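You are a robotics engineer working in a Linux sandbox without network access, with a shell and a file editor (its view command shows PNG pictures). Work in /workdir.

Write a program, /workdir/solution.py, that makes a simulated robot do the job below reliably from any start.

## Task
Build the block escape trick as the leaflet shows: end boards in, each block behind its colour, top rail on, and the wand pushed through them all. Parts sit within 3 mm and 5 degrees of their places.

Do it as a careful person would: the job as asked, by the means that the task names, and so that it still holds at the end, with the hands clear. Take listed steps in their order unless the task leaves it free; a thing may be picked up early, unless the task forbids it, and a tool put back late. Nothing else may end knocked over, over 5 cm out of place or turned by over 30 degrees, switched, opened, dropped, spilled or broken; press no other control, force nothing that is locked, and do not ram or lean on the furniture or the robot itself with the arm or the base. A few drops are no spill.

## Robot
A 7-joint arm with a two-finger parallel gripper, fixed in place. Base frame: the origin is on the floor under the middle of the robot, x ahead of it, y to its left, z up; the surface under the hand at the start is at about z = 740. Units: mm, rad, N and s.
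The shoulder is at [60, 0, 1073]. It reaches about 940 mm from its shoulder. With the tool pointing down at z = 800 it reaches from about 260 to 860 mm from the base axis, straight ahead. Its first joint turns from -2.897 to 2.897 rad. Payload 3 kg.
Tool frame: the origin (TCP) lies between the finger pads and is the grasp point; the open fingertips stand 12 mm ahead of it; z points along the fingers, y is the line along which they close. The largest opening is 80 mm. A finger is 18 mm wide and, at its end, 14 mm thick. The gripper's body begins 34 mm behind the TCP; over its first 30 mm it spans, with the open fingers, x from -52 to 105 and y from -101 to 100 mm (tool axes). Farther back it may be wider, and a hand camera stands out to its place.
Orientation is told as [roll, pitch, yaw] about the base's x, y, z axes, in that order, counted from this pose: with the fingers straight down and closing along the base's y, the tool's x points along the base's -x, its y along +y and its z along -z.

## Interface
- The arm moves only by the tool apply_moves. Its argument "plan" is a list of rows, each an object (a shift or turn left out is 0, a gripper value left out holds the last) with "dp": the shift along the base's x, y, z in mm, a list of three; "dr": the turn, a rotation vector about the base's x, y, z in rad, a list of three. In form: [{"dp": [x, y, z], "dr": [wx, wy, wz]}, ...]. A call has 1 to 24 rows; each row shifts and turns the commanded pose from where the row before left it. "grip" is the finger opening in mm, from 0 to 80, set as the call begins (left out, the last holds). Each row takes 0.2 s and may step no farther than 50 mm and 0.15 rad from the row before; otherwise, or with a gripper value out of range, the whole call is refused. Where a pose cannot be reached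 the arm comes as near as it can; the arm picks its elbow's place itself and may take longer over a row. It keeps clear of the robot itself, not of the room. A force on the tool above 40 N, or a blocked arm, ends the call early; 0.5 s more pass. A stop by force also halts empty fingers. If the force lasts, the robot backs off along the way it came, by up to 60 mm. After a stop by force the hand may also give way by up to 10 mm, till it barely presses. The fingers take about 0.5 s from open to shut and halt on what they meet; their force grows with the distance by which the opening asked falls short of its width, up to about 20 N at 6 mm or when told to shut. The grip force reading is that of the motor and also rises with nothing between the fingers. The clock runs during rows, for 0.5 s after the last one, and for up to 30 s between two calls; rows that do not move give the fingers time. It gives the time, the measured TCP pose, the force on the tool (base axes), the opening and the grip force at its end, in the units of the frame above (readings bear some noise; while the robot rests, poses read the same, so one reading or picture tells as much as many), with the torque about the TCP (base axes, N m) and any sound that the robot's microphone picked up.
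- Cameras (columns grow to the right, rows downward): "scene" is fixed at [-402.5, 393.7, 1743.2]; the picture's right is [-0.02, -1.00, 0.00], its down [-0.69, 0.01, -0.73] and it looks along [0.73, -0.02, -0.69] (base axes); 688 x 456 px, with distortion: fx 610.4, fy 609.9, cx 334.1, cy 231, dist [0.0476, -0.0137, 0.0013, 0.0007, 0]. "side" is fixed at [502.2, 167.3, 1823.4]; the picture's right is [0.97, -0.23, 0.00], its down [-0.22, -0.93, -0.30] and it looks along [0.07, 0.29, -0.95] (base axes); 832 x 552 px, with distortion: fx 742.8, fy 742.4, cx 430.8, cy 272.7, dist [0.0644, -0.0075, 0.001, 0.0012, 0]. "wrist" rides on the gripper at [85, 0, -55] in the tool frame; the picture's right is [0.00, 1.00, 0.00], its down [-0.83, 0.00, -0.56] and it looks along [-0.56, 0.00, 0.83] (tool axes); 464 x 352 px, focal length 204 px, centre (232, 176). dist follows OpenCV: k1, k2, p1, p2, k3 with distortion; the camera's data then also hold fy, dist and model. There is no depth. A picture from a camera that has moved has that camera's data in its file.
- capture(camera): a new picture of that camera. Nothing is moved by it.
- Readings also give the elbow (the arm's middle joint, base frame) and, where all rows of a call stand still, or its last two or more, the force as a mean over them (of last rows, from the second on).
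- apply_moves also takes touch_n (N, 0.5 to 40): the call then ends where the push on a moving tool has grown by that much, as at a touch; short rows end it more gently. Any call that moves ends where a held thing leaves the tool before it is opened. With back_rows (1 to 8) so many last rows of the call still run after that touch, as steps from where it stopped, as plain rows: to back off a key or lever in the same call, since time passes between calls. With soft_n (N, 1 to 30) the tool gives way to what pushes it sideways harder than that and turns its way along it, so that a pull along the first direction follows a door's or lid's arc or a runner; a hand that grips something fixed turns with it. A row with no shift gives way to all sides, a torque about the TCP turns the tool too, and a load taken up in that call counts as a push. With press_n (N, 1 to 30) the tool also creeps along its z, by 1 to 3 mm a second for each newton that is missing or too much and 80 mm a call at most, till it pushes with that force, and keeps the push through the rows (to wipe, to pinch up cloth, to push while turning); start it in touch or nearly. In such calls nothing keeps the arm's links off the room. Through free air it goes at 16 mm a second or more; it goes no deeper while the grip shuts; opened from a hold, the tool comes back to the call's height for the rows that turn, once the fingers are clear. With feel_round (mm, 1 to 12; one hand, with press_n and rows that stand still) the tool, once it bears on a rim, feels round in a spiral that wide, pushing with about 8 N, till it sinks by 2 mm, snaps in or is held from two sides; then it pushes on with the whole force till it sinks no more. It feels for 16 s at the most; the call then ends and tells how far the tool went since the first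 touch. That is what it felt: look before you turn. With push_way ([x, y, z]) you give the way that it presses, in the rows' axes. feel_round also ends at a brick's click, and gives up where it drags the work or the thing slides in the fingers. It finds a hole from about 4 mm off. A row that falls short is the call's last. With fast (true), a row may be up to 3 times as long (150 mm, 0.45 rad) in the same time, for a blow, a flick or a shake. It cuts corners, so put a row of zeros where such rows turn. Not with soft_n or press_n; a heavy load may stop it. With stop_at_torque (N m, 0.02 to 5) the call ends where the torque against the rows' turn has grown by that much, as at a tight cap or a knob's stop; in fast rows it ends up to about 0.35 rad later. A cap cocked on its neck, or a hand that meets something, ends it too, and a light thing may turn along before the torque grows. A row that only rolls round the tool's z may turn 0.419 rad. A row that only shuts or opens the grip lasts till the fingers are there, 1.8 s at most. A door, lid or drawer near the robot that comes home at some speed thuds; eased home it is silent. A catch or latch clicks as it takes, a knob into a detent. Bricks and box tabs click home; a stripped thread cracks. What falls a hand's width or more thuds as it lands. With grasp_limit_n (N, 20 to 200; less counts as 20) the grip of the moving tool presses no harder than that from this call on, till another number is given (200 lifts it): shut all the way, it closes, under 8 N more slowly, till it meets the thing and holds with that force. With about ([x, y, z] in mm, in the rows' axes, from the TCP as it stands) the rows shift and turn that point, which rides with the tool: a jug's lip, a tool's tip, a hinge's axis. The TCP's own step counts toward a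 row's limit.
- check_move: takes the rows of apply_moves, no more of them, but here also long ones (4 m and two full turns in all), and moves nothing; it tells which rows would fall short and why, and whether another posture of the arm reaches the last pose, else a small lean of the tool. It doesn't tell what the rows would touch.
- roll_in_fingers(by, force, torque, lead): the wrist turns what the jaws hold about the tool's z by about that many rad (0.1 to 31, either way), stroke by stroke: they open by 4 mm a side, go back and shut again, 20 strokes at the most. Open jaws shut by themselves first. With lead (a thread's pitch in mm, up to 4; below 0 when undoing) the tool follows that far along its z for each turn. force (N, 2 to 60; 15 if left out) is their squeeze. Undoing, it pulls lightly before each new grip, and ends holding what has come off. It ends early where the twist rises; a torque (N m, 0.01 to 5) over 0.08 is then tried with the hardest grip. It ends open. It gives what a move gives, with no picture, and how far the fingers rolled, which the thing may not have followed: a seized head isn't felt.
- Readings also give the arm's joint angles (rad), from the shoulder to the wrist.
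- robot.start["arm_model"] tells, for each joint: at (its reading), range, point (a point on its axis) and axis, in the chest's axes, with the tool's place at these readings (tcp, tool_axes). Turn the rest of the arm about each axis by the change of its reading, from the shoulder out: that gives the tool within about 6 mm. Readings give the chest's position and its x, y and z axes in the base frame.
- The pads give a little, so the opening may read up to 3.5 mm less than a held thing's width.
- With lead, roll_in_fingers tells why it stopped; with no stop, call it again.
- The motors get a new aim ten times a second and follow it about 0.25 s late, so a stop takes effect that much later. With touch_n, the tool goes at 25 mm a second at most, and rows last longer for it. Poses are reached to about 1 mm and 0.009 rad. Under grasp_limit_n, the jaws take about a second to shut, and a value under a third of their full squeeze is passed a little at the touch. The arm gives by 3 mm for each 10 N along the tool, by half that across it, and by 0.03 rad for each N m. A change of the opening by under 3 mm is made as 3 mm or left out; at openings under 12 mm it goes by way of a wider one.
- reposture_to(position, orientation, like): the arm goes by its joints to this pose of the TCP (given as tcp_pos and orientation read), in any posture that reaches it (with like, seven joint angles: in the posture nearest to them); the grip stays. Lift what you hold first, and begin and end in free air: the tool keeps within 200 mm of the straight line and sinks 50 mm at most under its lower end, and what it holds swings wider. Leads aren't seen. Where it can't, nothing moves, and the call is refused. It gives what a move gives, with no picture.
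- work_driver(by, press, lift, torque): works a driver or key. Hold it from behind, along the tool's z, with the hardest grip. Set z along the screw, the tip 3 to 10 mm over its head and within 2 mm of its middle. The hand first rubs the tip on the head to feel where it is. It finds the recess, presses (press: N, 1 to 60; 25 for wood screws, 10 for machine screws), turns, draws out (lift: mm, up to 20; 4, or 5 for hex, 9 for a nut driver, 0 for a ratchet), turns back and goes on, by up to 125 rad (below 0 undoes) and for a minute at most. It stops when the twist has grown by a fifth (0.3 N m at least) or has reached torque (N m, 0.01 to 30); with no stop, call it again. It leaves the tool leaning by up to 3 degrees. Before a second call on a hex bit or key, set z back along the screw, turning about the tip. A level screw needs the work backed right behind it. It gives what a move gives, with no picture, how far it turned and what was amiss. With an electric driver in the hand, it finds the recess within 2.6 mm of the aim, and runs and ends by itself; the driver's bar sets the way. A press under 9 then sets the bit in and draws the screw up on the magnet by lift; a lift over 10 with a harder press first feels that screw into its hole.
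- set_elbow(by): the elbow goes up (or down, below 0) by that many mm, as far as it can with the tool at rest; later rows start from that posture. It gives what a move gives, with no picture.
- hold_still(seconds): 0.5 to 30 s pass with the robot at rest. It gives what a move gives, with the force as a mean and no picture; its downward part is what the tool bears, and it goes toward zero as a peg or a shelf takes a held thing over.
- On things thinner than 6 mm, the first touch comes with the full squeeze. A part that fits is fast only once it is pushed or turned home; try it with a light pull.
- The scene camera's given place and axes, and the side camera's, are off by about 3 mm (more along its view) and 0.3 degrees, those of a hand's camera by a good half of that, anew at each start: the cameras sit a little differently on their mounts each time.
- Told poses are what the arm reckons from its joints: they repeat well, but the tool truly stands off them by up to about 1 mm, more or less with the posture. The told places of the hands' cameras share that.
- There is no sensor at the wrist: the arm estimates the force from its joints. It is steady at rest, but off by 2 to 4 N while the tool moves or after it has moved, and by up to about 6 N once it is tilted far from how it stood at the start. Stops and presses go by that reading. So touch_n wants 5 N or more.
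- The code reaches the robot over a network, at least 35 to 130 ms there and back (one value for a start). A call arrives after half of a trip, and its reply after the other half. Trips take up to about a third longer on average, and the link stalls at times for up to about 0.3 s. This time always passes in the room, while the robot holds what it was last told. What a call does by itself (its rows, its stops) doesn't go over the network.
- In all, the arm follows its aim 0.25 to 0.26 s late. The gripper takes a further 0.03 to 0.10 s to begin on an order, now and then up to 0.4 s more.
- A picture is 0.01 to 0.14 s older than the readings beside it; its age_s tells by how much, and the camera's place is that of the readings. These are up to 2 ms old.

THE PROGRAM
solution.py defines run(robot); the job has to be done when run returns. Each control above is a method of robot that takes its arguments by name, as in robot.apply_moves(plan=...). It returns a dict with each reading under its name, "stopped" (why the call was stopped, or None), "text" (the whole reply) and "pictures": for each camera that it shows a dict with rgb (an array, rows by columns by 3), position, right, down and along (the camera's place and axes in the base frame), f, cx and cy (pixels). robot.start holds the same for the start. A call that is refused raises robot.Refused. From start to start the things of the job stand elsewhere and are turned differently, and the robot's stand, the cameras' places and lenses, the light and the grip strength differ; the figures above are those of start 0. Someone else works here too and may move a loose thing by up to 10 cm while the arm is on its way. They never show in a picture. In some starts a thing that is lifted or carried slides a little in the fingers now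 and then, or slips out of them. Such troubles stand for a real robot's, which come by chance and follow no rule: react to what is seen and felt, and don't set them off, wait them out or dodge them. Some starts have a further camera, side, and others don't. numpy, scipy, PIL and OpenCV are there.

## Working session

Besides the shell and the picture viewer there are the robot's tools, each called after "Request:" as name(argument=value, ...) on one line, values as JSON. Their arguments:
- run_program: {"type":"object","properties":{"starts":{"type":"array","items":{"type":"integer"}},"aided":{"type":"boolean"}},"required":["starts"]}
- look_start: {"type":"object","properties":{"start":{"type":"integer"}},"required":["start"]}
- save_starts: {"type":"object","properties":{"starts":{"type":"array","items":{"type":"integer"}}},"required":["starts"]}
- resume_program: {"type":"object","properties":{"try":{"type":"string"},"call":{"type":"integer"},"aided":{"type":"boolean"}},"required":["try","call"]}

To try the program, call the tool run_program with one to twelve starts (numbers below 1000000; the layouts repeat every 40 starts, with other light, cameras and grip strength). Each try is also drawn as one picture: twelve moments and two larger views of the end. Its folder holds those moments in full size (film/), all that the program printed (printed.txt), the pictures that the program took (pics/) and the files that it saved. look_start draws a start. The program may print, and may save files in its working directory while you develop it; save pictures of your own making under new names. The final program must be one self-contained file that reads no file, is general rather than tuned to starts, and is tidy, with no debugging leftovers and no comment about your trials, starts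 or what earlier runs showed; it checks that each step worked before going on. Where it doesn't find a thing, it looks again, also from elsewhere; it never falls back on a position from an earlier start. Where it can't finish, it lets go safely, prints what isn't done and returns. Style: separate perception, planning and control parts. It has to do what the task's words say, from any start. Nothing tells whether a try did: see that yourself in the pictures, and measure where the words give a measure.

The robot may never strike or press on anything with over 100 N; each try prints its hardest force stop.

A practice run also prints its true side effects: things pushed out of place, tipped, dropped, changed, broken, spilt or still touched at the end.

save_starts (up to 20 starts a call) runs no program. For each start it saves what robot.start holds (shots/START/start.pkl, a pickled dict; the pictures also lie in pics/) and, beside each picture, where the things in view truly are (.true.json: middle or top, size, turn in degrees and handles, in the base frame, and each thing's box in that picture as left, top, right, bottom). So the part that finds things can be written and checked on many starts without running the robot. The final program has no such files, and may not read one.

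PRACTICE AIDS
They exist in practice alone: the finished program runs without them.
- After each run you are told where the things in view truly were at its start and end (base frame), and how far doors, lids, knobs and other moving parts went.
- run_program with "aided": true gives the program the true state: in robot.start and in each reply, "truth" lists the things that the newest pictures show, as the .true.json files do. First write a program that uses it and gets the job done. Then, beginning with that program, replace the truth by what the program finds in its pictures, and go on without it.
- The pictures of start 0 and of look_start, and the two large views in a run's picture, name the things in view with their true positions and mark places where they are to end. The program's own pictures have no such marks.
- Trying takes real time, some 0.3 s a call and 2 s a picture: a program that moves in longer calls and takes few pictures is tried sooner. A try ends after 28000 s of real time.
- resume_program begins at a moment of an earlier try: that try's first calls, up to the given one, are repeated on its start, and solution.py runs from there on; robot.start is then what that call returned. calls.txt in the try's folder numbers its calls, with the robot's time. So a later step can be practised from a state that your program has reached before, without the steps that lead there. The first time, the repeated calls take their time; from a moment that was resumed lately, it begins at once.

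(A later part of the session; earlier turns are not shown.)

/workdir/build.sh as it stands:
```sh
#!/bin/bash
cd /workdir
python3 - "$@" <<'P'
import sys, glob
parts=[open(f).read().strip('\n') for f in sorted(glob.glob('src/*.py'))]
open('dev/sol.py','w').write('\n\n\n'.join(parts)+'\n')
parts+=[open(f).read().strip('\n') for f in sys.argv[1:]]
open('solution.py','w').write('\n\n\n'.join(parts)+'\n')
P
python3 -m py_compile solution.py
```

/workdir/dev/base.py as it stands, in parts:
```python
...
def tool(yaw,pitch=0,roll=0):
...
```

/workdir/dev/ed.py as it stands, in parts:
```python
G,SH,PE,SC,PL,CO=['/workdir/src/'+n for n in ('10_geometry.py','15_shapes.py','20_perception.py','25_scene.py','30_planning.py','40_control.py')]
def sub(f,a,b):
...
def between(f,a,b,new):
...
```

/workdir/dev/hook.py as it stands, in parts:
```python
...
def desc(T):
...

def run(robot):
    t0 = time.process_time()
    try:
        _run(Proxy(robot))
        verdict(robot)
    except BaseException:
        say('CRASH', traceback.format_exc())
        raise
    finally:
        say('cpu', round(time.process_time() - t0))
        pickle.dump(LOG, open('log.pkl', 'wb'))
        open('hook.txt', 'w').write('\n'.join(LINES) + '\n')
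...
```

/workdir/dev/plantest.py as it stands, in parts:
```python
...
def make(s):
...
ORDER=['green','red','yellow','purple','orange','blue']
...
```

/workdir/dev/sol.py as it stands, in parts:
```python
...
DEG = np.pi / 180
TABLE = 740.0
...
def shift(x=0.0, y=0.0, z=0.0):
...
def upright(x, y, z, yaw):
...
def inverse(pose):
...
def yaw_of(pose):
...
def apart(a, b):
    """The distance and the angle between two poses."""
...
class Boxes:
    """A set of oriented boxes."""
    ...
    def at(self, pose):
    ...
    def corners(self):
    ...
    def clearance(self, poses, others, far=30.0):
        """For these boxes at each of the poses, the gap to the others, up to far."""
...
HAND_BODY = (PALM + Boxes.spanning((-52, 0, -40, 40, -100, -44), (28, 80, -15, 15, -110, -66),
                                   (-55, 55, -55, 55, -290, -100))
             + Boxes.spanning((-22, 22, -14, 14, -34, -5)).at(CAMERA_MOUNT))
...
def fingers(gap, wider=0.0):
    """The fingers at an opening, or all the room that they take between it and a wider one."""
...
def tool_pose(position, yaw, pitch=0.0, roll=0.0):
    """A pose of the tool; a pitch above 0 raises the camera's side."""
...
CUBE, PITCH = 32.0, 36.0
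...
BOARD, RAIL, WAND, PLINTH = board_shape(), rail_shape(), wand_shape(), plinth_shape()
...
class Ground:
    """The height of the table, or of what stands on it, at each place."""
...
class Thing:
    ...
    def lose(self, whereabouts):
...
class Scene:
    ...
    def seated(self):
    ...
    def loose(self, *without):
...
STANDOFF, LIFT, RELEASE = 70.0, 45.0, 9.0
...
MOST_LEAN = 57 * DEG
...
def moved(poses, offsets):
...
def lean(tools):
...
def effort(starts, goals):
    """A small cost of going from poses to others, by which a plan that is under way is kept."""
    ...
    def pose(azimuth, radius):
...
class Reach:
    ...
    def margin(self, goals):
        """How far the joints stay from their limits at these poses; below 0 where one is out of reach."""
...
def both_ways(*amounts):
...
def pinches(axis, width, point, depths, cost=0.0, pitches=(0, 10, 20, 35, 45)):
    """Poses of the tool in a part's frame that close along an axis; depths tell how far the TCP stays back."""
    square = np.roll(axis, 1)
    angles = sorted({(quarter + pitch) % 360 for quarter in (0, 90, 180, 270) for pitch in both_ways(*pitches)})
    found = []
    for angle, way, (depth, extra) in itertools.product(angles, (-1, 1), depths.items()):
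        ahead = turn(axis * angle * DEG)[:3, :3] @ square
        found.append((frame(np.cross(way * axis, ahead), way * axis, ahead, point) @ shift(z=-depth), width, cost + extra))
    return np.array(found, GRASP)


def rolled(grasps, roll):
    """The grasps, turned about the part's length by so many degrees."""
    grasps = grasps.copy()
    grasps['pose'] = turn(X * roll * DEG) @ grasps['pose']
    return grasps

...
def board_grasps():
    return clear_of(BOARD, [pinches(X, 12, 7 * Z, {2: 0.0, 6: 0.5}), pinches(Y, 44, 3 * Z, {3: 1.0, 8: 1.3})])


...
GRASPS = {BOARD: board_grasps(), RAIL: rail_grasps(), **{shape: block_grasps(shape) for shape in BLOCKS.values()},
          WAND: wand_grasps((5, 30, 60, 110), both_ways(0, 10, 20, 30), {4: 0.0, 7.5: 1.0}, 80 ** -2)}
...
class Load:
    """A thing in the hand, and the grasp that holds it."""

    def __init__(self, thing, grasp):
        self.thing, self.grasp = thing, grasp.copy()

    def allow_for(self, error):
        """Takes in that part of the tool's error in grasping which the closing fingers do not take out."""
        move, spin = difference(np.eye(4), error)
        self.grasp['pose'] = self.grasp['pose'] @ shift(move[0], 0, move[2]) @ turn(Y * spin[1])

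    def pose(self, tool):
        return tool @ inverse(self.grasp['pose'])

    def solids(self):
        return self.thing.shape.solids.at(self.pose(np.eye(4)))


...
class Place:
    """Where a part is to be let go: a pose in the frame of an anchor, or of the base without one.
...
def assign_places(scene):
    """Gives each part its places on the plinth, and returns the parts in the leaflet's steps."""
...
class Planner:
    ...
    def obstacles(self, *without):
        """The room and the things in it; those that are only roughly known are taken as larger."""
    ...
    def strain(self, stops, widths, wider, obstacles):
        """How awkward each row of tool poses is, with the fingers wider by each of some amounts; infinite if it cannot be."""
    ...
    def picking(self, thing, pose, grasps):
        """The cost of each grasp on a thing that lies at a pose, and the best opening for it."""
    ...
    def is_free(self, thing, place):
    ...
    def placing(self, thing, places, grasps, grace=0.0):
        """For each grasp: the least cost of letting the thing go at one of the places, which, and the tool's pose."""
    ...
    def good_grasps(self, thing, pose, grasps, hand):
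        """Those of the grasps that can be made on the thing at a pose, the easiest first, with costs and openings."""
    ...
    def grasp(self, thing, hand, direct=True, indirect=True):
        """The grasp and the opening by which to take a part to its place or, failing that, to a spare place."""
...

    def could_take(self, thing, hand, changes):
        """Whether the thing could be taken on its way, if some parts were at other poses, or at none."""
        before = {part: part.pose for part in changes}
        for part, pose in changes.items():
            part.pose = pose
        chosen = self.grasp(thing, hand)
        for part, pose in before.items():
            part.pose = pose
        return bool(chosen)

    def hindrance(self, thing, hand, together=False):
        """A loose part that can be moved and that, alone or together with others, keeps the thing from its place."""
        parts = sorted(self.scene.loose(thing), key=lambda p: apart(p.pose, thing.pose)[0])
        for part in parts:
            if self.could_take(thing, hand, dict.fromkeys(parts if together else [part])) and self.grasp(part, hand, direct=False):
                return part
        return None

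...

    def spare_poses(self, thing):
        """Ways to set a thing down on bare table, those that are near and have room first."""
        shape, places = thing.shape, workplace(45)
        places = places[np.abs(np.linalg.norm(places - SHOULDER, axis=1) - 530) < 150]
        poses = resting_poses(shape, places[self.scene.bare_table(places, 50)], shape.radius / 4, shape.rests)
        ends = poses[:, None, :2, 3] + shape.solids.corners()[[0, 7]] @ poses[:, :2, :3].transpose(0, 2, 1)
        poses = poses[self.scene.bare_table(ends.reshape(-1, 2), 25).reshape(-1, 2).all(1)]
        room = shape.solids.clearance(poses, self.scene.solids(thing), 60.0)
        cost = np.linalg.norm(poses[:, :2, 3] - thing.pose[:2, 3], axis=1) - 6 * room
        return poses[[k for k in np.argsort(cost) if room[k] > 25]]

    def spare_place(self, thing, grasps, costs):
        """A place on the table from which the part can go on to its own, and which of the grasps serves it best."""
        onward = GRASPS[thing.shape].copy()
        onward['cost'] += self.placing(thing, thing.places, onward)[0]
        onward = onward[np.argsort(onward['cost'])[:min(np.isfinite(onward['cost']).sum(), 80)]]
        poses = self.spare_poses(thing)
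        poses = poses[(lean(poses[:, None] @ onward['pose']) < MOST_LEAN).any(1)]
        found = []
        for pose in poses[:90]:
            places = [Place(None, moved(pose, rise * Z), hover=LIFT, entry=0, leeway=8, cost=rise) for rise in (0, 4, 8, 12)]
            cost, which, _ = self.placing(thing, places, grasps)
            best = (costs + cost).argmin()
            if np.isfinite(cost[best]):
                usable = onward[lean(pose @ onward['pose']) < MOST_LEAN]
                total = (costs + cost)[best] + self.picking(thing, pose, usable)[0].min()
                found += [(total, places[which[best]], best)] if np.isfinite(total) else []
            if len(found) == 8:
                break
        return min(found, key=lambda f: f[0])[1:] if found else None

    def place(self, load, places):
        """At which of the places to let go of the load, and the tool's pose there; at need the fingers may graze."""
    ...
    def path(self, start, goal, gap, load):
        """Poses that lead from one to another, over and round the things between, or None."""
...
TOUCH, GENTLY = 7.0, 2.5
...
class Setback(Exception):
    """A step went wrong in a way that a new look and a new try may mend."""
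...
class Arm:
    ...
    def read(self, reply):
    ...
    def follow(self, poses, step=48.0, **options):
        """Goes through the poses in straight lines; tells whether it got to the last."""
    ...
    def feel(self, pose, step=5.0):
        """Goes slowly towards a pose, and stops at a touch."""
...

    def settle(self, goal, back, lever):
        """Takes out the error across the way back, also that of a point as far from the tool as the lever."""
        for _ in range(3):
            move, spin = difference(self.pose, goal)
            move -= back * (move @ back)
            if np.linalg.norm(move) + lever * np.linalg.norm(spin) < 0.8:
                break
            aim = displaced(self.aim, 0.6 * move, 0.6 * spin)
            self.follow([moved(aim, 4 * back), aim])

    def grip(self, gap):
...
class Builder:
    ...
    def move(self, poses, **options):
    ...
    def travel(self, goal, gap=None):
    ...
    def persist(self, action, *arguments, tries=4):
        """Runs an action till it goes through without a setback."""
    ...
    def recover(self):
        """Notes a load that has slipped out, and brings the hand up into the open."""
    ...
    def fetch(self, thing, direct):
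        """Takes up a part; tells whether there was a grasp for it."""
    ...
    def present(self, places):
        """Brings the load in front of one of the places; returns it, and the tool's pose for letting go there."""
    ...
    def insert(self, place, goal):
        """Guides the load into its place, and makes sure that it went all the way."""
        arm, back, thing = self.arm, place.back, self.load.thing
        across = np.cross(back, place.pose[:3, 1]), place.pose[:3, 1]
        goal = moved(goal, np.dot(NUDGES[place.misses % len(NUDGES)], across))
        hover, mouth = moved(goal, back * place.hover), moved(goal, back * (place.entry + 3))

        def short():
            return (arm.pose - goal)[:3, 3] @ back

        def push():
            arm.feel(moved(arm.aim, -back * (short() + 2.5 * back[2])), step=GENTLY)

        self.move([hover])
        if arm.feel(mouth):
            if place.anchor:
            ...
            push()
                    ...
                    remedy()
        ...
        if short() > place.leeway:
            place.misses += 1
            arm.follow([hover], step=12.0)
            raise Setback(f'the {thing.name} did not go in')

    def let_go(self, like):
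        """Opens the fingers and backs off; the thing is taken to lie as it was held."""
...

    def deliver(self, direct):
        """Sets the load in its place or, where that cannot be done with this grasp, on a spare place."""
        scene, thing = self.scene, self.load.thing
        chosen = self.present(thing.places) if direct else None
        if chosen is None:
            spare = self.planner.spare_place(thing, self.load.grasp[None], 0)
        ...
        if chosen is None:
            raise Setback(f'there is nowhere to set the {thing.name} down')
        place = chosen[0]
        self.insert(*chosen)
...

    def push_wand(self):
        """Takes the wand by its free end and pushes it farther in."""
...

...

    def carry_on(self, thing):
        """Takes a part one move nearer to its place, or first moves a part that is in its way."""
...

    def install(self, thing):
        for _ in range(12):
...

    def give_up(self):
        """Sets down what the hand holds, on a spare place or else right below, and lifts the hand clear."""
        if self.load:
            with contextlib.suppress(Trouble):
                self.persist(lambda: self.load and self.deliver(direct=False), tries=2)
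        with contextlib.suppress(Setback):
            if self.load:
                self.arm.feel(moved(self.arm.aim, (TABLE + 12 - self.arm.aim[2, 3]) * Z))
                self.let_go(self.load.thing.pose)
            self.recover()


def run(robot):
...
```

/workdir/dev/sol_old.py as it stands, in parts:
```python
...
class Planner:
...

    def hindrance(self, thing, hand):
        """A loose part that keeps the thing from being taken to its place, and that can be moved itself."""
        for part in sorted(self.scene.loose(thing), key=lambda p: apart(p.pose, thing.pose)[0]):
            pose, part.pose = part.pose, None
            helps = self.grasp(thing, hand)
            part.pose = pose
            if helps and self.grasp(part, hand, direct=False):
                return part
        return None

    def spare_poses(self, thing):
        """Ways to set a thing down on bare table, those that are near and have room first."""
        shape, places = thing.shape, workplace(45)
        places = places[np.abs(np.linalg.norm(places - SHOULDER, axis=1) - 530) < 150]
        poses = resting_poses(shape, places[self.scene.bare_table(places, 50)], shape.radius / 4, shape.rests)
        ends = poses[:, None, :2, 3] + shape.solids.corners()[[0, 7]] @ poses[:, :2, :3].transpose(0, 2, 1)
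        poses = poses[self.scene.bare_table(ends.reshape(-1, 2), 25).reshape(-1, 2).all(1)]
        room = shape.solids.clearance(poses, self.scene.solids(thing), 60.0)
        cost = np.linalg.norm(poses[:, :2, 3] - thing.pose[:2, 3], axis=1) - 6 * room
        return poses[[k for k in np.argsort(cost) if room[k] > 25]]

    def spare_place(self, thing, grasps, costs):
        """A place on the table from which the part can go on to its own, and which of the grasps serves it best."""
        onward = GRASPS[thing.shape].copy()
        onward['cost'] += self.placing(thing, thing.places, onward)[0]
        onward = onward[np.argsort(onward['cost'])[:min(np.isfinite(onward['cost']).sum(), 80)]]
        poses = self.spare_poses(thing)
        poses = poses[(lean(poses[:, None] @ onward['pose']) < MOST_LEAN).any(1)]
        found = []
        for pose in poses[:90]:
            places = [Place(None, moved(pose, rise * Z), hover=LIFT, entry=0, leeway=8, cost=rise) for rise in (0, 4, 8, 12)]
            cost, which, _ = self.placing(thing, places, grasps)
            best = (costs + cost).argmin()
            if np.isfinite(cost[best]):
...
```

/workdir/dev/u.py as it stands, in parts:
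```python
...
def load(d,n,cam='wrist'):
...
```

```bash
cd /workdir/dev && cat ed.py && cat > e40.py <<'E'
from ed import *
between(PL, "    def hindrance(self", "    def spare_poses(self", '''    def hindrance(self, thing, hand):
        """A loose part that can be moved and that, alone or together with others, keeps the thing from its place."""
        parts = sorted(self.scene.loose(thing), key=lambda part: apart(part.pose, thing.pose)[0])
        parts = [part for part in parts if self.grasp(part, hand, direct=False)]
        groups = [[part] for part in parts] + [parts[:count] for count in range(2, len(parts) + 1)]
        return next((group[-1] for group in groups if self.could_take(thing, hand, dict.fromkeys(group))), None)

    def drags(self, part, hand):
        """Ways to draw a low part along with the shut fingers on its top, as (cost, part, pose of the tool, shift)."""
        solids, others, found = part.shape.solids, self.obstacles(part), []
        heights = solids.at(part.pose).corners()[:, 2]
        top = np.append(part.pose[:2, 3], heights.max())
        tools = np.array([tool_pose(top, yaw * DEG, pitch * DEG) @ shift(z=-12)
                          for yaw in range(0, 360, 10) for pitch in (0, -15, 15)])
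        for angle, length in itertools.product(yaw_of(part.pose) + np.arange(16) * np.pi / 8, (20, 35)):
            way = length * np.array([np.cos(angle), np.sin(angle), 0])
            room = solids.clearance([moved(part.pose, share * way + 3 * Z) for share in (0.3, 0.6, 1)], others, 3.0)
            if room.min() > -1 and np.ptp(heights) < 1.4 * CUBE:
                stops = np.stack([moved(tools, step + rise * Z) for step in (0 * way, way) for rise in (0, STANDOFF)], 1)
                cost = self.strain(stops, np.zeros(len(tools)), [0], others)[0] + effort(hand, tools)
                found.append((cost.min() - 0.3 * room[-1] - length / 20, part, tools[cost.argmin()], way))
        return [drag for drag in found if np.isfinite(drag[0])]

    def drag(self, thing, hand):
        """A way to draw the thing, or a part next to it, aside; if possible so that the thing can then be taken."""
        solids = thing.shape.solids.at(thing.pose)
        near = [part for part in self.scene.loose() if part.shape.solids.clearance(part.pose, solids)[0] < 30]
        drags = [drag[1:] for drag in sorted((d for part in near for d in self.drags(part, hand)), key=lambda d: d[0])]
        freeing = ((part, tool, way) for part, tool, way in drags[:30]
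                   if self.could_take(thing, hand, {part: moved(part.pose, way)}))
        return next(itertools.chain(freeing, drags), None)

''')
sub(PL, '''    """A thing in the hand, and the grasp that holds it."""

    def __init__(self, thing, grasp):
        self.thing, self.grasp = thing, grasp.copy()
''', '''    """A thing in the hand, the grasp that holds it, and the pose of the tool that took it up."""

    def __init__(self, thing, grasp):
        self.thing, self.grasp = thing, grasp.copy()
        self.origin, self.misses = thing.pose @ grasp['pose'], 0
''')
sub(CO, '''            place.misses += 1
''', '''            place.misses += 1
            self.load.misses += 1
''')
sub(CO, '''    def deliver(self, direct):
        """Sets the load in its place or, where that cannot be done with this grasp, on a spare place."""
        scene, thing = self.scene, self.load.thing
        chosen = self.present(thing.places) if direct else None
''', '''    def put_back(self):
        """Takes the load back to where it came from, lowers it till it touches, and lets go."""
        thing, origin = self.load.thing, self.load.origin
        self.travel(moved(origin, LIFT * Z))
        self.arm.feel(origin)
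        self.let_go(thing.pose)
        thing.lose(thing.pose[:3, 3])

    def deliver(self, direct):
        """Sets the load in its place or, where that cannot be done with this grasp, on a spare place."""
        scene, thing = self.scene, self.load.thing
        chosen = self.present(thing.places) if direct and self.load.misses < 4 else None
''')
sub(CO, '''            raise Setback(f'there is nowhere to set the {thing.name} down')
''', '''            self.put_back()
            raise Setback(f'there is nowhere to set the {thing.name} down')
''')
between(CO, "    def carry_on(self", "    def install(self", '''    def make_room(self, thing):
        """Sets aside a part that is in the thing's way or, where none can be gripped, draws one aside."""
        other = self.planner.hindrance(thing, self.arm.aim)
        if other and self.fetch(other, direct=False):
            return self.deliver(direct=False)
        chosen = self.planner.drag(thing, self.arm.aim)
        if chosen is None:
            thing.lose(thing.pose[:3, 3])
            raise Setback(f'there is no way to take hold of the {thing.name}')
        return self.drag(*chosen)

    def carry_on(self, thing):
        """Takes a part one move nearer to its place."""
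        if self.load or self.fetch(thing, direct=True):
            self.deliver(direct=self.load.thing is thing)
        else:
            self.make_room(thing)

''')
sub(CO, '''    def push_wand(self):''', '''    def drag(self, part, tool, way):
        """Draws a part along with the shut fingers pressed lightly on its top."""
        self.travel(moved(tool, STANDOFF * Z))
        self.arm.grip(0)
        part.lose(part.pose[:3, 3] + way)
        self.move([moved(tool, 15 * Z)], step=15.0)
        if not self.arm.feel(moved(tool, -6 * Z), step=GENTLY):
            self.arm.press(way)
        self.move([moved(self.arm.aim, STANDOFF * Z)], step=20.0)

    def push_wand(self):''')
sub(CO, '''    def settle(self, goal''', '''    def press(self, way):
        """Moves by that shift while it presses lightly along the fingers."""
        self.follow([moved(self.aim, way)], step=4.0, press_n=5)
        self.aim = self.pose

    def settle(self, goal''')
between(CO, "    def give_up(self", "def run(robot)", '''    def give_up(self):
        """Sets down what the hand holds, where it came from or else right below, and lifts the hand clear."""
        with contextlib.suppress(Trouble):
            self.persist(lambda: self.load and self.put_back(), tries=2)
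        with contextlib.suppress(Setback):
            if self.load:
                self.arm.feel(moved(self.arm.aim, (TABLE + 12 - self.arm.aim[2, 3]) * Z))
                self.let_go(self.load.thing.pose)
            self.recover()


''')
E
python3 e40.py && cd .. && ./build.sh dev/hook.py && cd dev && cat > t36.py <<'E'
exec(open('t33.py').read().split('print(inverse')[0])
sc.dots=ORDER; 
t0=time.time(); print(pl.hindrance(t,e['tool']),time.time()-t0)
t0=time.time(); r=pl.drag(t,e['tool']); print(time.time()-t0, r and (r[0].name,desc(r[1]),r[2]))
E
python3 t36.py
```

```text
G,SH,PE,SC,PL,CO=['/workdir/src/'+n for n in ('10_geometry.py','15_shapes.py','20_perception.py','25_scene.py','30_planning.py','40_control.py')]
def sub(f,a,b):
    s=open(f).read(); assert s.count(a)==1,(f,a,s.count(a)); open(f,'w').write(s.replace(a,b))
def between(f,a,b,new):
    s=open(f).read(); assert s.count(a)==1,(f,a,s.count(a)); i=s.index(a); j=s.index(b,i) if b else len(s); open(f,'w').write(s[:i]+new+s[j:])
None 38.024688720703125
0.9300262928009033 ('yellow block', 'r657 tw34 p-0 ro0', array([34.65, -4.97,  0.  ]))
```

```bash
cd /workdir/dev && cat > t36.py <<'E'
exec(open('t33.py').read().split('print(inverse')[0])
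for p in sc.loose():
    t0=time.time(); r=pl.grasp(p,e['tool'],direct=False); print(p.name,bool(r),round(time.time()-t0,1))
import cProfile,pstats
cProfile.run("pl.grasp(sc.blocks['red'],e['tool'],direct=False)",'/tmp/p'); pstats.Stats('/tmp/p').sort_stats('cumtime').print_stats(12)
E
python3 t36.py | cut -c1-150
```

```text
yellow block False 0.0
red block True 1.4
green block True 1.0
blue block True 0.7
orange block True 1.6
purple block False 0.0
top rail True 5.0
wand True 25.2
Sat Dec 26 05:30:07 2026    /tmp/p

         314902 function calls in 1.101 seconds

   Ordered by: cumulative time
   List reduced from 218 to 12 due to restriction <12>

   ncalls  tottime  percall  cumtime  percall filename:lineno(function)
        1    0.000    0.000    1.101    1.101 {built-in method builtins.exec}
        1    0.000    0.000    1.101    1.101 <string>:1(<module>)
        1    0.000    0.000    1.101    1.101 /workdir/dev/sol.py:1333(grasp)
        1    0.008    0.008    1.079    1.079 /workdir/dev/sol.py:1396(spare_place)
       42    0.001    0.000    1.019    0.024 /workdir/dev/sol.py:1275(strain)
      144    0.006    0.000    1.015    0.007 /workdir/dev/sol.py:1280(charge)
        9    0.004    0.000    0.955    0.106 /workdir/dev/sol.py:1306(placing)
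       42    0.187    0.004    0.867    0.021 /workdir/dev/sol.py:1119(margin)
      588    0.394    0.001    0.505    0.001 /workdir/dev/sol.py:1106(forward)
      169    0.084    0.000    0.146    0.001 /workdir/dev/sol.py:130(clearance)
        9    0.000    0.000    0.106    0.012 /workdir/dev/sol.py:1293(picking)
       60    0.000    0.000    0.082    0.001 /workdir/dev/sol.py:1288(<lambda>)
```

```bash
cd /workdir/dev && cat > e41.py <<'E'
from ed import *
sub(PL, '''    def hindrance(self, thing, hand):
        """A loose part that can be moved and that, alone or together with others, keeps the thing from its place."""
        parts = sorted(self.scene.loose(thing), key=lambda part: apart(part.pose, thing.pose)[0])
        parts = [part for part in parts if self.grasp(part, hand, direct=False)]
''', '''    def around(self, thing, reach):
        """The loose parts within that distance of the thing or of its places, the nearest first."""
        solids = sum((thing.shape.solids.at(spot.pose) for spot in [thing, *thing.places]), Boxes())
        gaps = {part: part.shape.solids.clearance(part.pose, solids, reach)[0] for part in self.scene.loose()}
        return sorted((part for part in gaps if gaps[part] < reach), key=gaps.get)

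    def hindrance(self, thing, hand):
        """A loose part that can be moved and that, alone or together with others, keeps the thing from its place."""
        parts = [part for part in self.around(thing, 110.0) if part is not thing and self.grasp(part, hand, direct=False)]
''')
sub(PL, '''        solids = thing.shape.solids.at(thing.pose)
        near = [part for part in self.scene.loose() if part.shape.solids.clearance(part.pose, solids)[0] < 30]
        drags = [drag[1:] for drag in sorted((d for part in near for d in self.drags(part, hand)), key=lambda d: d[0])]
''', '''        rated = [drag for part in self.around(thing, 30.0) for drag in self.drags(part, hand)]
        drags = [drag[1:] for drag in sorted(rated, key=lambda drag: drag[0])]
''')
E
python3 e41.py && cd .. && ./build.sh dev/hook.py && cd dev && cat > droptest.py <<'E'
from plantest import *
def trial(s,seed,which=None):
    rng=np.random.default_rng(seed)
    sc,pl,hand=make(s); sc.dots=ORDER; steps=assign_places(sc)
    seq=[t for st in steps for t in st]
    k=rng.integers(0,10) if which is None else which
    for i,t in enumerate(seq[:k]):
        t.seat=t.places[i if i<2 else 0]; t.pose=t.seat.pose
    t=seq[k]; start=t.pose.copy()
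    share=rng.choice([0,0,rng.random(),1.0])
    goal=t.places[1 if k==1 else 0].pose[:3,3]
    for tries in range(300):
        xy=start[:2,3]*(1-share)+share*goal[:2]+rng.normal(0,20+tries/5,2)
        rests=t.shape.rests; rest=rests[rng.integers(len(rests))] if t.shape is not BOARD else rests[rng.choice([1,1,1,0,2])]
        yaw=rng.uniform(0,2*np.pi) if k<8 else yaw_of(start)*(1-share)+share*yaw_of(sc.plinth.pose)+rng.normal(0,0.2)
        P=upright(*xy,TABLE,yaw)@rest
        P=Ground(sc.solids(t,*sc.loose(),*sc.seated())).settle(t.shape,P[None])[0]
        if P[2,3]<TABLE+75 and t.shape.solids.clearance(P,sc.solids(t))[0]>-0.5: break
    else: return 'noplace'
    t.pose=P; log=[f'{s} {seed} {t.name} share{share:.1f} z{P[2,3]:.0f} up{P[2,:3].round()}']
    for n in range(8):
        g=pl.grasp(t,hand); u=t
        if g is None:
            u=pl.hindrance(t,hand)
            if u is None:
                d=pl.drag(t,hand)
                if d is None: log.append('STUCK'); break
                log.append('drag '+d[0].name); d[0].pose=moved(d[0].pose,d[2]); d[0].pose=Ground(sc.solids(d[0],*sc.loose(),*sc.seated())).settle(d[0].shape,d[0].pose[None])[0]; continue
            log.append('hind '+u.name); g=pl.grasp(u,hand,False)
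        grasp,gap=g; tool=u.pose@grasp['pose']; load=Load(u,grasp)
        if pl.path(hand,tool@shift(z=-STANDOFF),gap,None) is None: log.append('NOPATH')
        pp=pl.place(load,u.places) if u is t else None; spare=pp is None
        if spare: pp=pl.place(load,[pl.spare_place(u,grasp[None],0)[0]]); log.append('spare')
        place,goal=pp
        if pl.path(moved(tool,45*Z),moved(goal,place.back*place.hover),grasp['width'],load) is None: log.append('NOPATH2')
        u.pose=place.pose; hand=goal@shift(z=-STANDOFF)
        if not spare: log.append('ok'); break
        Ground().settle(u.shape,u.pose[None])
    else: log.append('LOOP')
    return ' | '.join(log)
if __name__=='__main__':
    a,b=map(int,sys.argv[1:3])
    for seed in range(a,b):
        t0=time.time()
        try: r=trial(seed%40,seed)
        except Exception as e: r=f'{seed} CRASH {e!r}'
        print(r,f'{time.time()-t0:.0f}s',flush=True)
E
(OMP_NUM_THREADS=1 timeout 560 python3 droptest.py 0 200 > /tmp/d1.txt &  OMP_NUM_THREADS=1 timeout 560 python3 droptest.py 200 400 > /tmp/d2.txt; wait); cat /tmp/d1.txt /tmp/d2.txt | wc -l; cat /tmp/d1.txt /tmp/d2.txt | grep -E 'STUCK|LOOP|CRASH|NOPATH|drag' | cut -c1-200
```

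```text
13
0 0 top rail share0.3 z772 up[0. 1. 0.] | drag top rail | drag top rail | drag top rail | drag top rail | drag top rail | drag top rail | drag top rail | drag top rail | LOOP 248s
0 200 end board share0.7 z776 up[-1.  0.  0.] | drag end board | STUCK 32s
8 208 top rail share1.0 z789 up[0. 1. 0.] | drag top rail | drag top rail | drag top rail | drag top rail | drag top rail | drag top rail | drag top rail | drag top rail | LOOP 398s
```

```bash
cd /workdir/dev && cat /tmp/d1.txt /tmp/d2.txt | cut -c1-120 | grep -v drag; cat > e42.py <<'E'
from ed import *
between(PL, "    def could_take(self", "    def around(self", '''    @contextlib.contextmanager
    def supposing(self, changes):
        """Lets some parts be at other poses, or at none, for a while."""
        before = {part: part.pose for part in changes}
        for part, pose in changes.items():
            part.pose = pose
        yield
        for part, pose in before.items():
            part.pose = pose

''')
sub(PL, '''        groups = [[part] for part in parts] + [parts[:count] for count in range(2, len(parts) + 1)]
        return next((group[-1] for group in groups if self.could_take(thing, hand, dict.fromkeys(group))), None)
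''', '''        for group in [[part] for part in parts] + [parts[:count] for count in range(2, len(parts) + 1)]:
            with self.supposing(dict.fromkeys(group)):
                if self.grasp(thing, hand):
                    return group[-1]
        return None
''')
sub(PL, '''        freeing = ((part, tool, way) for part, tool, way in drags[:30]
                   if self.could_take(thing, hand, {part: moved(part.pose, way)}))
        return next(itertools.chain(freeing, drags), None)
''', '''        for part, tool, way in drags:
            with self.supposing({part: moved(part.pose, way)}):
                if len(self.good_grasps(thing, thing.pose, GRASPS[thing.shape], hand)[0]):
                    return part, tool, way
        return drags[0] if drags else None
''')
sub(PL,"if possible so that the thing can then be taken","if possible so that the thing can then be gripped")
E
python3 e42.py && cd .. && ./build.sh dev/hook.py && cd dev && sed -i 's/    t.pose=P; log=/    t.pose=P; globals().update(sc=sc,pl=pl,t=t,hand=hand)\n    if which==-1 or STOP: return\n    log=/; s/^def trial/STOP=False\ndef trial/' droptest.py && cat > t37.py <<'E'
import droptest
from droptest import *
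droptest.STOP=True
trial(0,200); sc,pl,t,hand=droptest.sc,droptest.pl,droptest.t,droptest.hand
print(inverse(sc.plinth.pose)@t.pose)
g,c,gaps=pl.good_grasps(t,t.pose,GRASPS[t.shape],hand); print(len(g),[desc(t.pose@x['pose']) for x in g[:5]])
G=GRASPS[t.shape]; G=G[lean(t.pose@G['pose'])<MOST_LEAN]
for x in G: T=t.pose@x['pose']; print(desc(T),x['width'],T[2,3].round(),fingers(x['width'],6).clearance(T,pl.obstacles(t)),HAND_BODY.clearance(T,pl.obstacles(t)),pl.reach.margin(T[None]))
E
python3 t37.py
```

```text
1 1 green block share1.0 z786 up[0. 0. 1.] | spare | ok 1s
1 201 yellow block share1.0 z786 up[-1.  0.  0.] | ok 0s
2 202 end board share0.0 z774 up[0. 0. 1.] | ok 0s
3 203 red block share1.0 z786 up[0. 0. 1.] | spare | ok 1s
4 204 purple block share0.8 z786 up[0. 0. 1.] | ok 0s
5 205 blue block share1.0 z786 up[0. 0. 1.] | spare | ok 1s
6 206 blue block share1.0 z786 up[-1.  0.  0.] | ok 0s
7 207 end board share0.0 z774 up[0. 0. 1.] | ok 0s
9 209 purple block share0.0 z768 up[-1.  0.  0.] | spare | ok 1s
10 210 yellow block share0.7 z756 up[0. 0. 1.] | ok 0s
[[  -0.     -0.56   -0.83 -118.39]
 [   0.     -0.83    0.56  -37.92]
 [  -1.      0.      0.     21.  ]
 [   0.      0.      0.      1.  ]]
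6 ['r692 tw-24 p-0 ro0', 'r692 tw156 p0 ro0', 'r693 tw-24 p10 ro0', 'r690 tw-24 p-10 ro0', 'r690 tw156 p10 ro0']
r689 tw156 p55 ro0 44.0 778.0 [-6.53] [-9.64] [0.39]
r686 tw156 p55 ro0 44.0 781.0 [-3.67] [-6.77] [0.39]
r689 tw-24 p-55 ro0 44.0 778.0 [-6.53] [-14.3] [-0.56]
r686 tw-24 p-55 ro0 44.0 781.0 [-3.67] [-11.43] [-0.56]
r690 tw156 p45 ro0 44.0 778.0 [-6.73] [2.46] [0.2]
r686 tw156 p45 ro0 44.0 782.0 [-3.19] [6.] [0.21]
r690 tw-24 p-45 ro0 44.0 778.0 [-6.73] [-5.57] [-0.26]
r686 tw-24 p-45 ro0 44.0 782.0 [-3.19] [-3.09] [-0.27]
r690 tw156 p35 ro0 44.0 778.0 [-6.53] [13.89] [0.1]
r687 tw156 p35 ro0 44.0 783.0 [-2.44] [17.98] [0.1]
r690 tw-24 p-35 ro0 44.0 778.0 [-6.53] [10.93] [0.1]
r687 tw-24 p-35 ro0 44.0 783.0 [-2.44] [15.03] [0.1]
r691 tw156 p20 ro0 44.0 779.0 [-5.54] [25.07] [0.16]
r689 tw156 p20 ro0 44.0 784.0 [-0.84] [29.77] [0.16]
r691 tw-24 p-20 ro0 44.0 779.0 [-5.54] [25.07] [0.16]
r689 tw-24 p-20 ro0 44.0 784.0 [-0.84] [29.77] [0.16]
r691 tw156 p10 ro0 44.0 779.0 [-4.43] [30.] [0.36]
r690 tw156 p10 ro0 44.0 784.0 [0.5] [30.] [0.37]
r691 tw-24 p-10 ro0 44.0 779.0 [-4.43] [30.] [0.36]
r690 tw-24 p-10 ro0 44.0 784.0 [0.5] [30.] [0.36]
r692 tw156 p0 ro0 44.0 779.0 [-3.] [30.] [0.61]
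r692 tw156 p0 ro0 44.0 784.0 [2.] [30.] [0.62]
r692 tw-24 p-0 ro0 44.0 779.0 [-3.] [30.] [0.61]
r692 tw-24 p-0 ro0 44.0 784.0 [2.] [30.] [0.62]
r692 tw156 p-10 ro0 44.0 779.0 [-4.43] [30.] [0.68]
r693 tw156 p-10 ro0 44.0 784.0 [0.5] [30.] [0.68]
r692 tw-24 p10 ro0 44.0 779.0 [-4.43] [30.] [0.68]
r693 tw-24 p10 ro0 44.0 784.0 [0.5] [30.] [0.68]
r693 tw156 p-20 ro0 44.0 779.0 [-5.54] [30.] [0.43]
r694 tw156 p-20 ro0 44.0 784.0 [-0.84] [30.] [0.42]
r693 tw-24 p20 ro0 44.0 779.0 [-5.54] [30.] [0.43]
r694 tw-24 p20 ro0 44.0 784.0 [-0.84] [30.] [0.42]
r693 tw156 p-35 ro0 44.0 778.0 [-6.53] [21.89] [-1.]
r696 tw156 p-35 ro0 44.0 783.0 [-2.44] [25.98] [-1.]
r693 tw-24 p35 ro0 44.0 778.0 [-6.53] [21.54] [-1.]
r696 tw-24 p35 ro0 44.0 783.0 [-2.44] [25.98] [-1.]
r694 tw156 p-45 ro0 44.0 778.0 [-6.73] [4.08] [-1.]
r697 tw156 p-45 ro0 44.0 782.0 [-3.19] [7.62] [-1.]
r694 tw-24 p45 ro0 44.0 778.0 [-6.73] [13.78] [-1.]
r697 tw-24 p45 ro0 44.0 782.0 [-3.19] [13.76] [-1.]
r694 tw156 p-55 ro0 44.0 778.0 [-6.53] [-26.47] [-1.]
r698 tw156 p-55 ro0 44.0 781.0 [-3.67] [-28.54] [-1.]
r694 tw-24 p55 ro0 44.0 778.0 [-6.53] [-26.47] [-1.]
r698 tw-24 p55 ro0 44.0 781.0 [-3.67] [-28.54] [-1.]
```

```bash
cd /workdir/dev && cat > e43.py <<'E'
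from ed import *
sub(PL,"pinches(Y, 44, 3 * Z, {3: 1.0, 8: 1.3})])","pinches(Y, 44, 3 * Z, {3: 1.0, 8: 1.3, 13: 2.0})])")
E
python3 e43.py && cd .. && ./build.sh dev/hook.py && cd dev && sed -i 's/rests=t.shape.rests; /rests=t.shape.rests[:1] if t.shape is RAIL else t.shape.rests; /' droptest.py && (OMP_NUM_THREADS=1 timeout 400 python3 droptest.py 0 200 > /tmp/d1.txt &  OMP_NUM_THREADS=1 timeout 400 python3 droptest.py 200 400 > /tmp/d2.txt; wait); cat /tmp/d1.txt /tmp/d2.txt | wc -l; cat /tmp/d1.txt /tmp/d2.txt | grep -E 'STUCK|LOOP|CRASH|NOPATH|drag' | cut -c1-200
```

```text
22
4 4 purple block share1.0 z786 up[0. 0. 1.] | drag purple block | ok 1s
0 200 end board share0.7 z776 up[-1.  0.  0.] | drag end board | STUCK 11s
8 208 top rail share1.0 z746 up[0. 0. 1.] | drag top rail | drag top rail | ok 237s
```

```bash
cd /workdir/dev && cat /tmp/d1.txt /tmp/d2.txt | cut -c1-120; cat > t37.py <<'E'
import droptest
from droptest import *
droptest.STOP=True
trial(0,200); sc,pl,t,hand=droptest.sc,droptest.pl,droptest.t,droptest.hand
g,c,gaps=pl.good_grasps(t,t.pose,GRASPS[t.shape],hand); print(len(g))
for x in g: print(desc(t.pose@x['pose']),x['pose'][:3,2:].T.round(1).tolist(),pl.placing(t,t.places,x[None])[0])
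onward = GRASPS[t.shape].copy(); onward['cost'] += pl.placing(t, t.places, onward)[0]
print([(x['width'],x['pose'][:3,2].round(1).tolist()) for x in onward if np.isfinite(x['cost']) and x['width']>20])
poses = pl.spare_poses(t); print(len(poses), poses[:90,2,:3].round().tolist().count([0,0,1]))
E
python3 t37.py
```

```text
0 0 top rail share0.3 z762 up[0. 0. 1.] | ok 0s
1 1 green block share1.0 z786 up[0. 0. 1.] | spare | ok 1s
2 2 top rail share0.0 z762 up[0. 0. 1.] | ok 1s
3 3 top rail share0.0 z762 up[0. 0. 1.] | ok 0s
4 4 purple block share1.0 z786 up[0. 0. 1.] | drag purple block | ok 1s
5 5 orange block share1.0 z786 up[0. 0. 1.] | ok 0s
6 6 green block share0.3 z756 up[-1.  0.  0.] | spare | ok 1s
7 7 wand share0.9 z776 up[0. 0. 1.] | ok 3s
8 8 purple block share0.0 z762 up[-1.  0.  0.] | spare | ok 1s
9 9 green block share1.0 z786 up[-1.  0.  0.] | ok 0s
10 10 purple block share1.0 z786 up[0. 0. 1.] | ok 0s
0 200 end board share0.7 z776 up[-1.  0.  0.] | drag end board | STUCK 11s
1 201 yellow block share1.0 z786 up[-1.  0.  0.] | ok 0s
2 202 end board share0.0 z774 up[0. 0. 1.] | ok 0s
3 203 red block share1.0 z786 up[0. 0. 1.] | spare | ok 1s
4 204 purple block share0.8 z786 up[0. 0. 1.] | ok 0s
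5 205 blue block share1.0 z786 up[0. 0. 1.] | spare | ok 1s
6 206 blue block share1.0 z786 up[-1.  0.  0.] | ok 0s
7 207 end board share0.0 z774 up[0. 0. 1.] | ok 0s
8 208 top rail share1.0 z746 up[0. 0. 1.] | drag top rail | drag top rail | ok 237s
9 209 purple block share0.0 z768 up[-1.  0.  0.] | spare | ok 1s
10 210 yellow block share0.7 z756 up[0. 0. 1.] | ok 0s
19
r692 tw-24 p-0 ro0 [[1.0, 0.0, 0.0], [-13.0, 0.0, 3.0]] [inf]
r692 tw-24 p-0 ro0 [[1.0, 0.0, 0.0], [-8.0, 0.0, 3.0]] [inf]
r692 tw156 p0 ro0 [[1.0, 0.0, 0.0], [-13.0, 0.0, 3.0]] [inf]
r692 tw156 p0 ro0 [[1.0, 0.0, 0.0], [-8.0, 0.0, 3.0]] [inf]
r694 tw-24 p10 ro0 [[1.0, 0.0, -0.2], [-12.8, 0.0, 5.3]] [inf]
r690 tw-24 p-10 ro0 [[1.0, 0.0, 0.2], [-12.8, 0.0, 0.7]] [inf]
r690 tw156 p10 ro0 [[1.0, 0.0, 0.2], [-12.8, 0.0, 0.7]] [inf]
r694 tw156 p-10 ro0 [[1.0, 0.0, -0.2], [-12.8, 0.0, 5.3]] [inf]
r696 tw-24 p20 ro0 [[0.9, 0.0, -0.3], [-12.2, 0.0, 7.4]] [inf]
r688 tw-24 p-20 ro0 [[0.9, 0.0, 0.3], [-12.2, 0.0, -1.4]] [inf]
r688 tw156 p20 ro0 [[0.9, 0.0, 0.3], [-12.2, 0.0, -1.4]] [inf]
r696 tw156 p-20 ro0 [[0.9, 0.0, -0.3], [-12.2, 0.0, 7.4]] [inf]
r693 tw-24 p10 ro0 [[1.0, 0.0, -0.2], [-7.9, 0.0, 4.4]] [inf]
r690 tw-24 p-10 ro0 [[1.0, 0.0, 0.2], [-7.9, 0.0, 1.6]] [inf]
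r690 tw156 p10 ro0 [[1.0, 0.0, 0.2], [-7.9, 0.0, 1.6]] [inf]
r693 tw156 p-10 ro0 [[1.0, 0.0, -0.2], [-7.9, 0.0, 4.4]] [inf]
r685 tw-24 p-35 ro0 [[0.8, 0.0, 0.6], [-10.6, 0.0, -4.5]] [inf]
r685 tw156 p35 ro0 [[0.8, 0.0, 0.6], [-10.6, 0.0, -4.5]] [inf]
r683 tw156 p45 ro0 [[0.7, 0.0, 0.7], [-9.2, 0.0, -6.2]] [inf]
[(np.float64(44.0), [0.8, 0.0, -0.6]), (np.float64(44.0), [0.8, 0.0, -0.6]), (np.float64(44.0), [0.8, 0.0, -0.6]), (np.float64(44.0), [0.8, 0.0, -0.6]), (np.float64(44.0), [0.8, 0.0, -0.6]), (np.float64(44.0), [0.7, 0.0, -0.7]), (np.float64(44.0), [0.7, 0.0, -0.7]), (np.float64(44.0), [0.7, 0.0, -0.7]), (np.float64(44.0), [0.6, 0.0, -0.8]), (np.float64(44.0), [0.6, 0.0, -0.8]), (np.float64(44.0), [0.6, 0.0, -0.8]), (np.float64(44.0), [0.6, 0.0, -0.8]), (np.float64(44.0), [0.6, 0.0, -0.8]), (np.float64(44.0), [0.6, 0.0, -0.8]), (np.float64(44.0), [0.3, 0.0, -0.9]), (np.float64(44.0), [0.3, 0.0, -0.9]), (np.float64(44.0), [0.3, 0.0, -0.9]), (np.float64(44.0), [0.3, 0.0, -0.9]), (np.float64(44.0), [0.3, 0.0, -0.9]), (np.float64(44.0), [0.3, 0.0, -0.9]), (np.float64(44.0), [0.2, 0.0, -1.0]), (np.float64(44.0), [0.2, 0.0, -1.0]), (np.float64(44.0), [0.2, 0.0, -1.0]), (np.float64(44.0), [0.2, 0.0, -1.0]), (np.float64(44.0), [0.2, 0.0, -1.0]), (np.float64(44.0), [0.2, 0.0, -1.0]), (np.float64(44.0), [0.0, 0.0, -1.0]), (np.float64(44.0), [0.0, 0.0, -1.0]), (np.float64(44.0), [0.0, 0.0, -1.0]), (np.float64(44.0), [0.0, 0.0, -1.0]), (np.float64(44.0), [0.0, 0.0, -1.0]), (np.float64(44.0), [0.0, 0.0, -1.0]), (np.float64(44.0), [-0.2, 0.0, -1.0]), (np.float64(44.0), [-0.2, 0.0, -1.0]), (np.float64(44.0), [-0.2, 0.0, -1.0]), (np.float64(44.0), [-0.2, 0.0, -1.0]), (np.float64(44.0), [-0.2, 0.0, -1.0]), (np.float64(44.0), [-0.2, 0.0, -1.0]), (np.float64(44.0), [-0.3, 0.0, -0.9]),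 (np.float64(44.0), [-0.3, 0.0, -0.9]), (np.float64(44.0), [-0.3, 0.0, -0.9]), (np.float64(44.0), [-0.3, 0.0, -0.9]), (np.float64(44.0), [-0.3, 0.0, -0.9]), (np.float64(44.0), [-0.3, 0.0, -0.9]), (np.float64(44.0), [-0.6, 0.0, -0.8]), (np.float64(44.0), [-0.6, 0.0, -0.8]), (np.float64(44.0), [-0.6, 0.0, -0.8]), (np.float64(44.0), [-0.6, 0.0, -0.8]), (np.float64(44.0), [-0.6, 0.0, -0.8]), (np.float64(44.0), [-0.6, 0.0, -0.8]), (np.float64(44.0), [-0.7, 0.0, -0.7]), (np.float64(44.0), [-0.7, 0.0, -0.7]), (np.float64(44.0), [-0.7, 0.0, -0.7]), (np.float64(44.0), [-0.8, 0.0, -0.6]), (np.float64(44.0), [-0.8, 0.0, -0.6]), (np.float64(44.0), [-0.8, 0.0, -0.6]), (np.float64(44.0), [-0.8, 0.0, -0.6]), (np.float64(44.0), [-0.8, 0.0, -0.6])]
12958 27
```

```bash
cd /workdir/dev && cat > e44.py <<'E'
from ed import *
sub(PL,"        onward = onward[np.argsort(onward['cost'])[:min(np.isfinite(onward['cost']).sum(), 80)]]\n        poses = self.spare_poses(thing)\n        poses = poses[(lean(poses[:, None] @ onward['pose']) < MOST_LEAN).any(1)]\n","        onward = onward[np.argsort(onward['cost'])[:np.isfinite(onward['cost']).sum()]]\n")
between(PL,"        found = []\n        for pose in poses[:90]:","        return min(found, key","""        found = []
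        for pose in self.spare_poses(thing)[:150]:
            usable = onward[lean(pose @ onward['pose']) < MOST_LEAN][:60]
            later = self.picking(thing, pose, usable)[0].min(initial=np.inf)
            if np.isfinite(later):
                places = [Place(None, moved(pose, rise * Z), hover=LIFT, entry=0, leeway=8, cost=rise) for rise in (0, 5, 12)]
                cost, which, _ = self.placing(thing, places, grasps)
                best = (costs + cost).argmin()
                found += [((costs + cost)[best] + later, places[which[best]], best)] if np.isfinite(cost[best]) else []
            if len(found) == 8:
                break
""")
E
python3 e44.py && cd .. && ./build.sh dev/hook.py && cd dev && timeout 100 python3 droptest.py 200 201;  cat > t37.py <<'E'
import droptest
from droptest import *
droptest.STOP=True
for seed in (11,211,208):
    trial(seed%40,seed); sc,pl,t,hand=droptest.sc,droptest.pl,droptest.t,droptest.hand
    print(t.name,t.pose[:3,3],(inverse(sc.plinth.pose)@t.pose)[:3].round(1).tolist())
    g,c,gaps=pl.good_grasps(t,t.pose,GRASPS[t.shape],hand); print(len(g),[desc(t.pose@x['pose']) for x in g[:3]],pl.placing(t,t.places,g)[0].min(initial=99),[pl.is_free(t,p) for p in t.places])
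E
python3 t37.py
```

```text
0 200 end board share0.7 z776 up[-1.  0.  0.] | spare | ok 3s
end board [284.49 825.79 752.  ] [[0.0, -0.2, 1.0, -400.3], [0.0, 1.0, 0.2, 150.4], [-1.0, 0.0, 0.0, -3.0]]
0 [] 99.0 [False, np.True_]
end board [238.45 843.29 752.  ] [[0.0, -0.6, 0.8, -447.1], [0.0, 0.8, 0.6, 135.0], [-1.0, 0.0, 0.0, -3.0]]
0 [] 99.0 [False, np.True_]
top rail [ 631.02 -183.23  746.  ] [[1.0, -0.0, 0.0, -9.0], [0.0, 1.0, 0.0, 70.4], [0.0, 0.0, 1.0, -9.0]]
0 [] 99.0 [np.True_]
```

```bash
cd /workdir/dev && cat > e45.py <<'E'
from ed import *
sub(PL,'''        tools = np.array([tool_pose(top, yaw * DEG, pitch * DEG) @ shift(z=-12)
                          for yaw in range(0, 360, 10) for pitch in (0, -15, 15)])
''','''        tools = np.array([tool_pose(top, yaw * DEG, pitch * DEG) @ shift(-9 * np.sign(pitch), 0, -12)
                          for yaw in range(0, 360, 10) for pitch in both_ways(0, 15, 35)])
''')
sub(CO,'''        """Moves by that shift while it presses lightly along the fingers."""
        self.follow([moved(self.aim, way)], step=4.0, press_n=5)
''','''        """Moves by that shift while it presses lightly downward."""
        self.follow([moved(self.aim, way)], step=4.0, press_n=5, push_way=[0, 0, -1])
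''')
E
python3 e45.py && cd .. && ./build.sh dev/hook.py && cd dev && python3 - <<'E'
from vis import *
for p in (-35,0,35):
    T=tool_pose((0,0,0),0.3,p*DEG)@shift(-9*np.sign(p),0,-12); print(p,fingers(0).at(T).corners()[:,2].min())
E
sed -i 's/^        t0=time.time()$/        t0=time.time(); signal.alarm(60)/; s/^STOP=False/STOP=False\nimport signal\ndef _h(*a): raise TimeoutError\nsignal.signal(signal.SIGALRM,_h)/' droptest.py; timeout 200 python3 -m cProfile -s cumtime droptest.py 11 12 | head -24 | cut -c1-160
```

```text
-35 -10.32437585431883
0 0.0
35 -10.32437585431883
11 CRASH TimeoutError() 60s
         8787241 function calls (8772411 primitive calls) in 62.361 seconds

   Ordered by: cumulative time

   ncalls  tottime  percall  cumtime  percall filename:lineno(function)
    380/1    0.003    0.000   62.362   62.362 {built-in method builtins.exec}
        1    0.000    0.000   62.362   62.362 droptest.py:1(<module>)
        1    0.001    0.001   60.000   60.000 droptest.py:6(trial)
     1065    0.046    0.000   58.359    0.055 sol.py:1275(strain)
     4523    0.238    0.000   58.205    0.013 sol.py:1280(charge)
       45    0.000    0.000   56.741    1.261 sol.py:1333(grasp)
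        3    0.000    0.000   56.711   18.904 sol.py:1359(hindrance)
       17    0.069    0.004   54.773    3.222 sol.py:1405(spare_place)
      207    0.297    0.001   50.481    0.244 sol.py:1306(placing)
      708   10.833    0.015   48.604    0.069 sol.py:1119(margin)
     9912   23.865    0.002   29.022    0.003 sol.py:1106(forward)
     4084    5.783    0.001    9.282    0.002 sol.py:130(clearance)
     2395    0.009    0.000    6.469    0.003 sol.py:1288(<lambda>)
      615    0.029    0.000    6.469    0.011 sol.py:1293(picking)
     9912    4.473    0.000    4.596    0.000 _linalg.py:382(solve)
        2    0.001    0.000    3.246    1.623 sol.py:1384(drag)
    30300    1.679    0.000    3.175    0.000 numeric.py:1556(cross)
      709    0.002    0.000    2.811    0.004 sol.py:1289(<lambda>)
```

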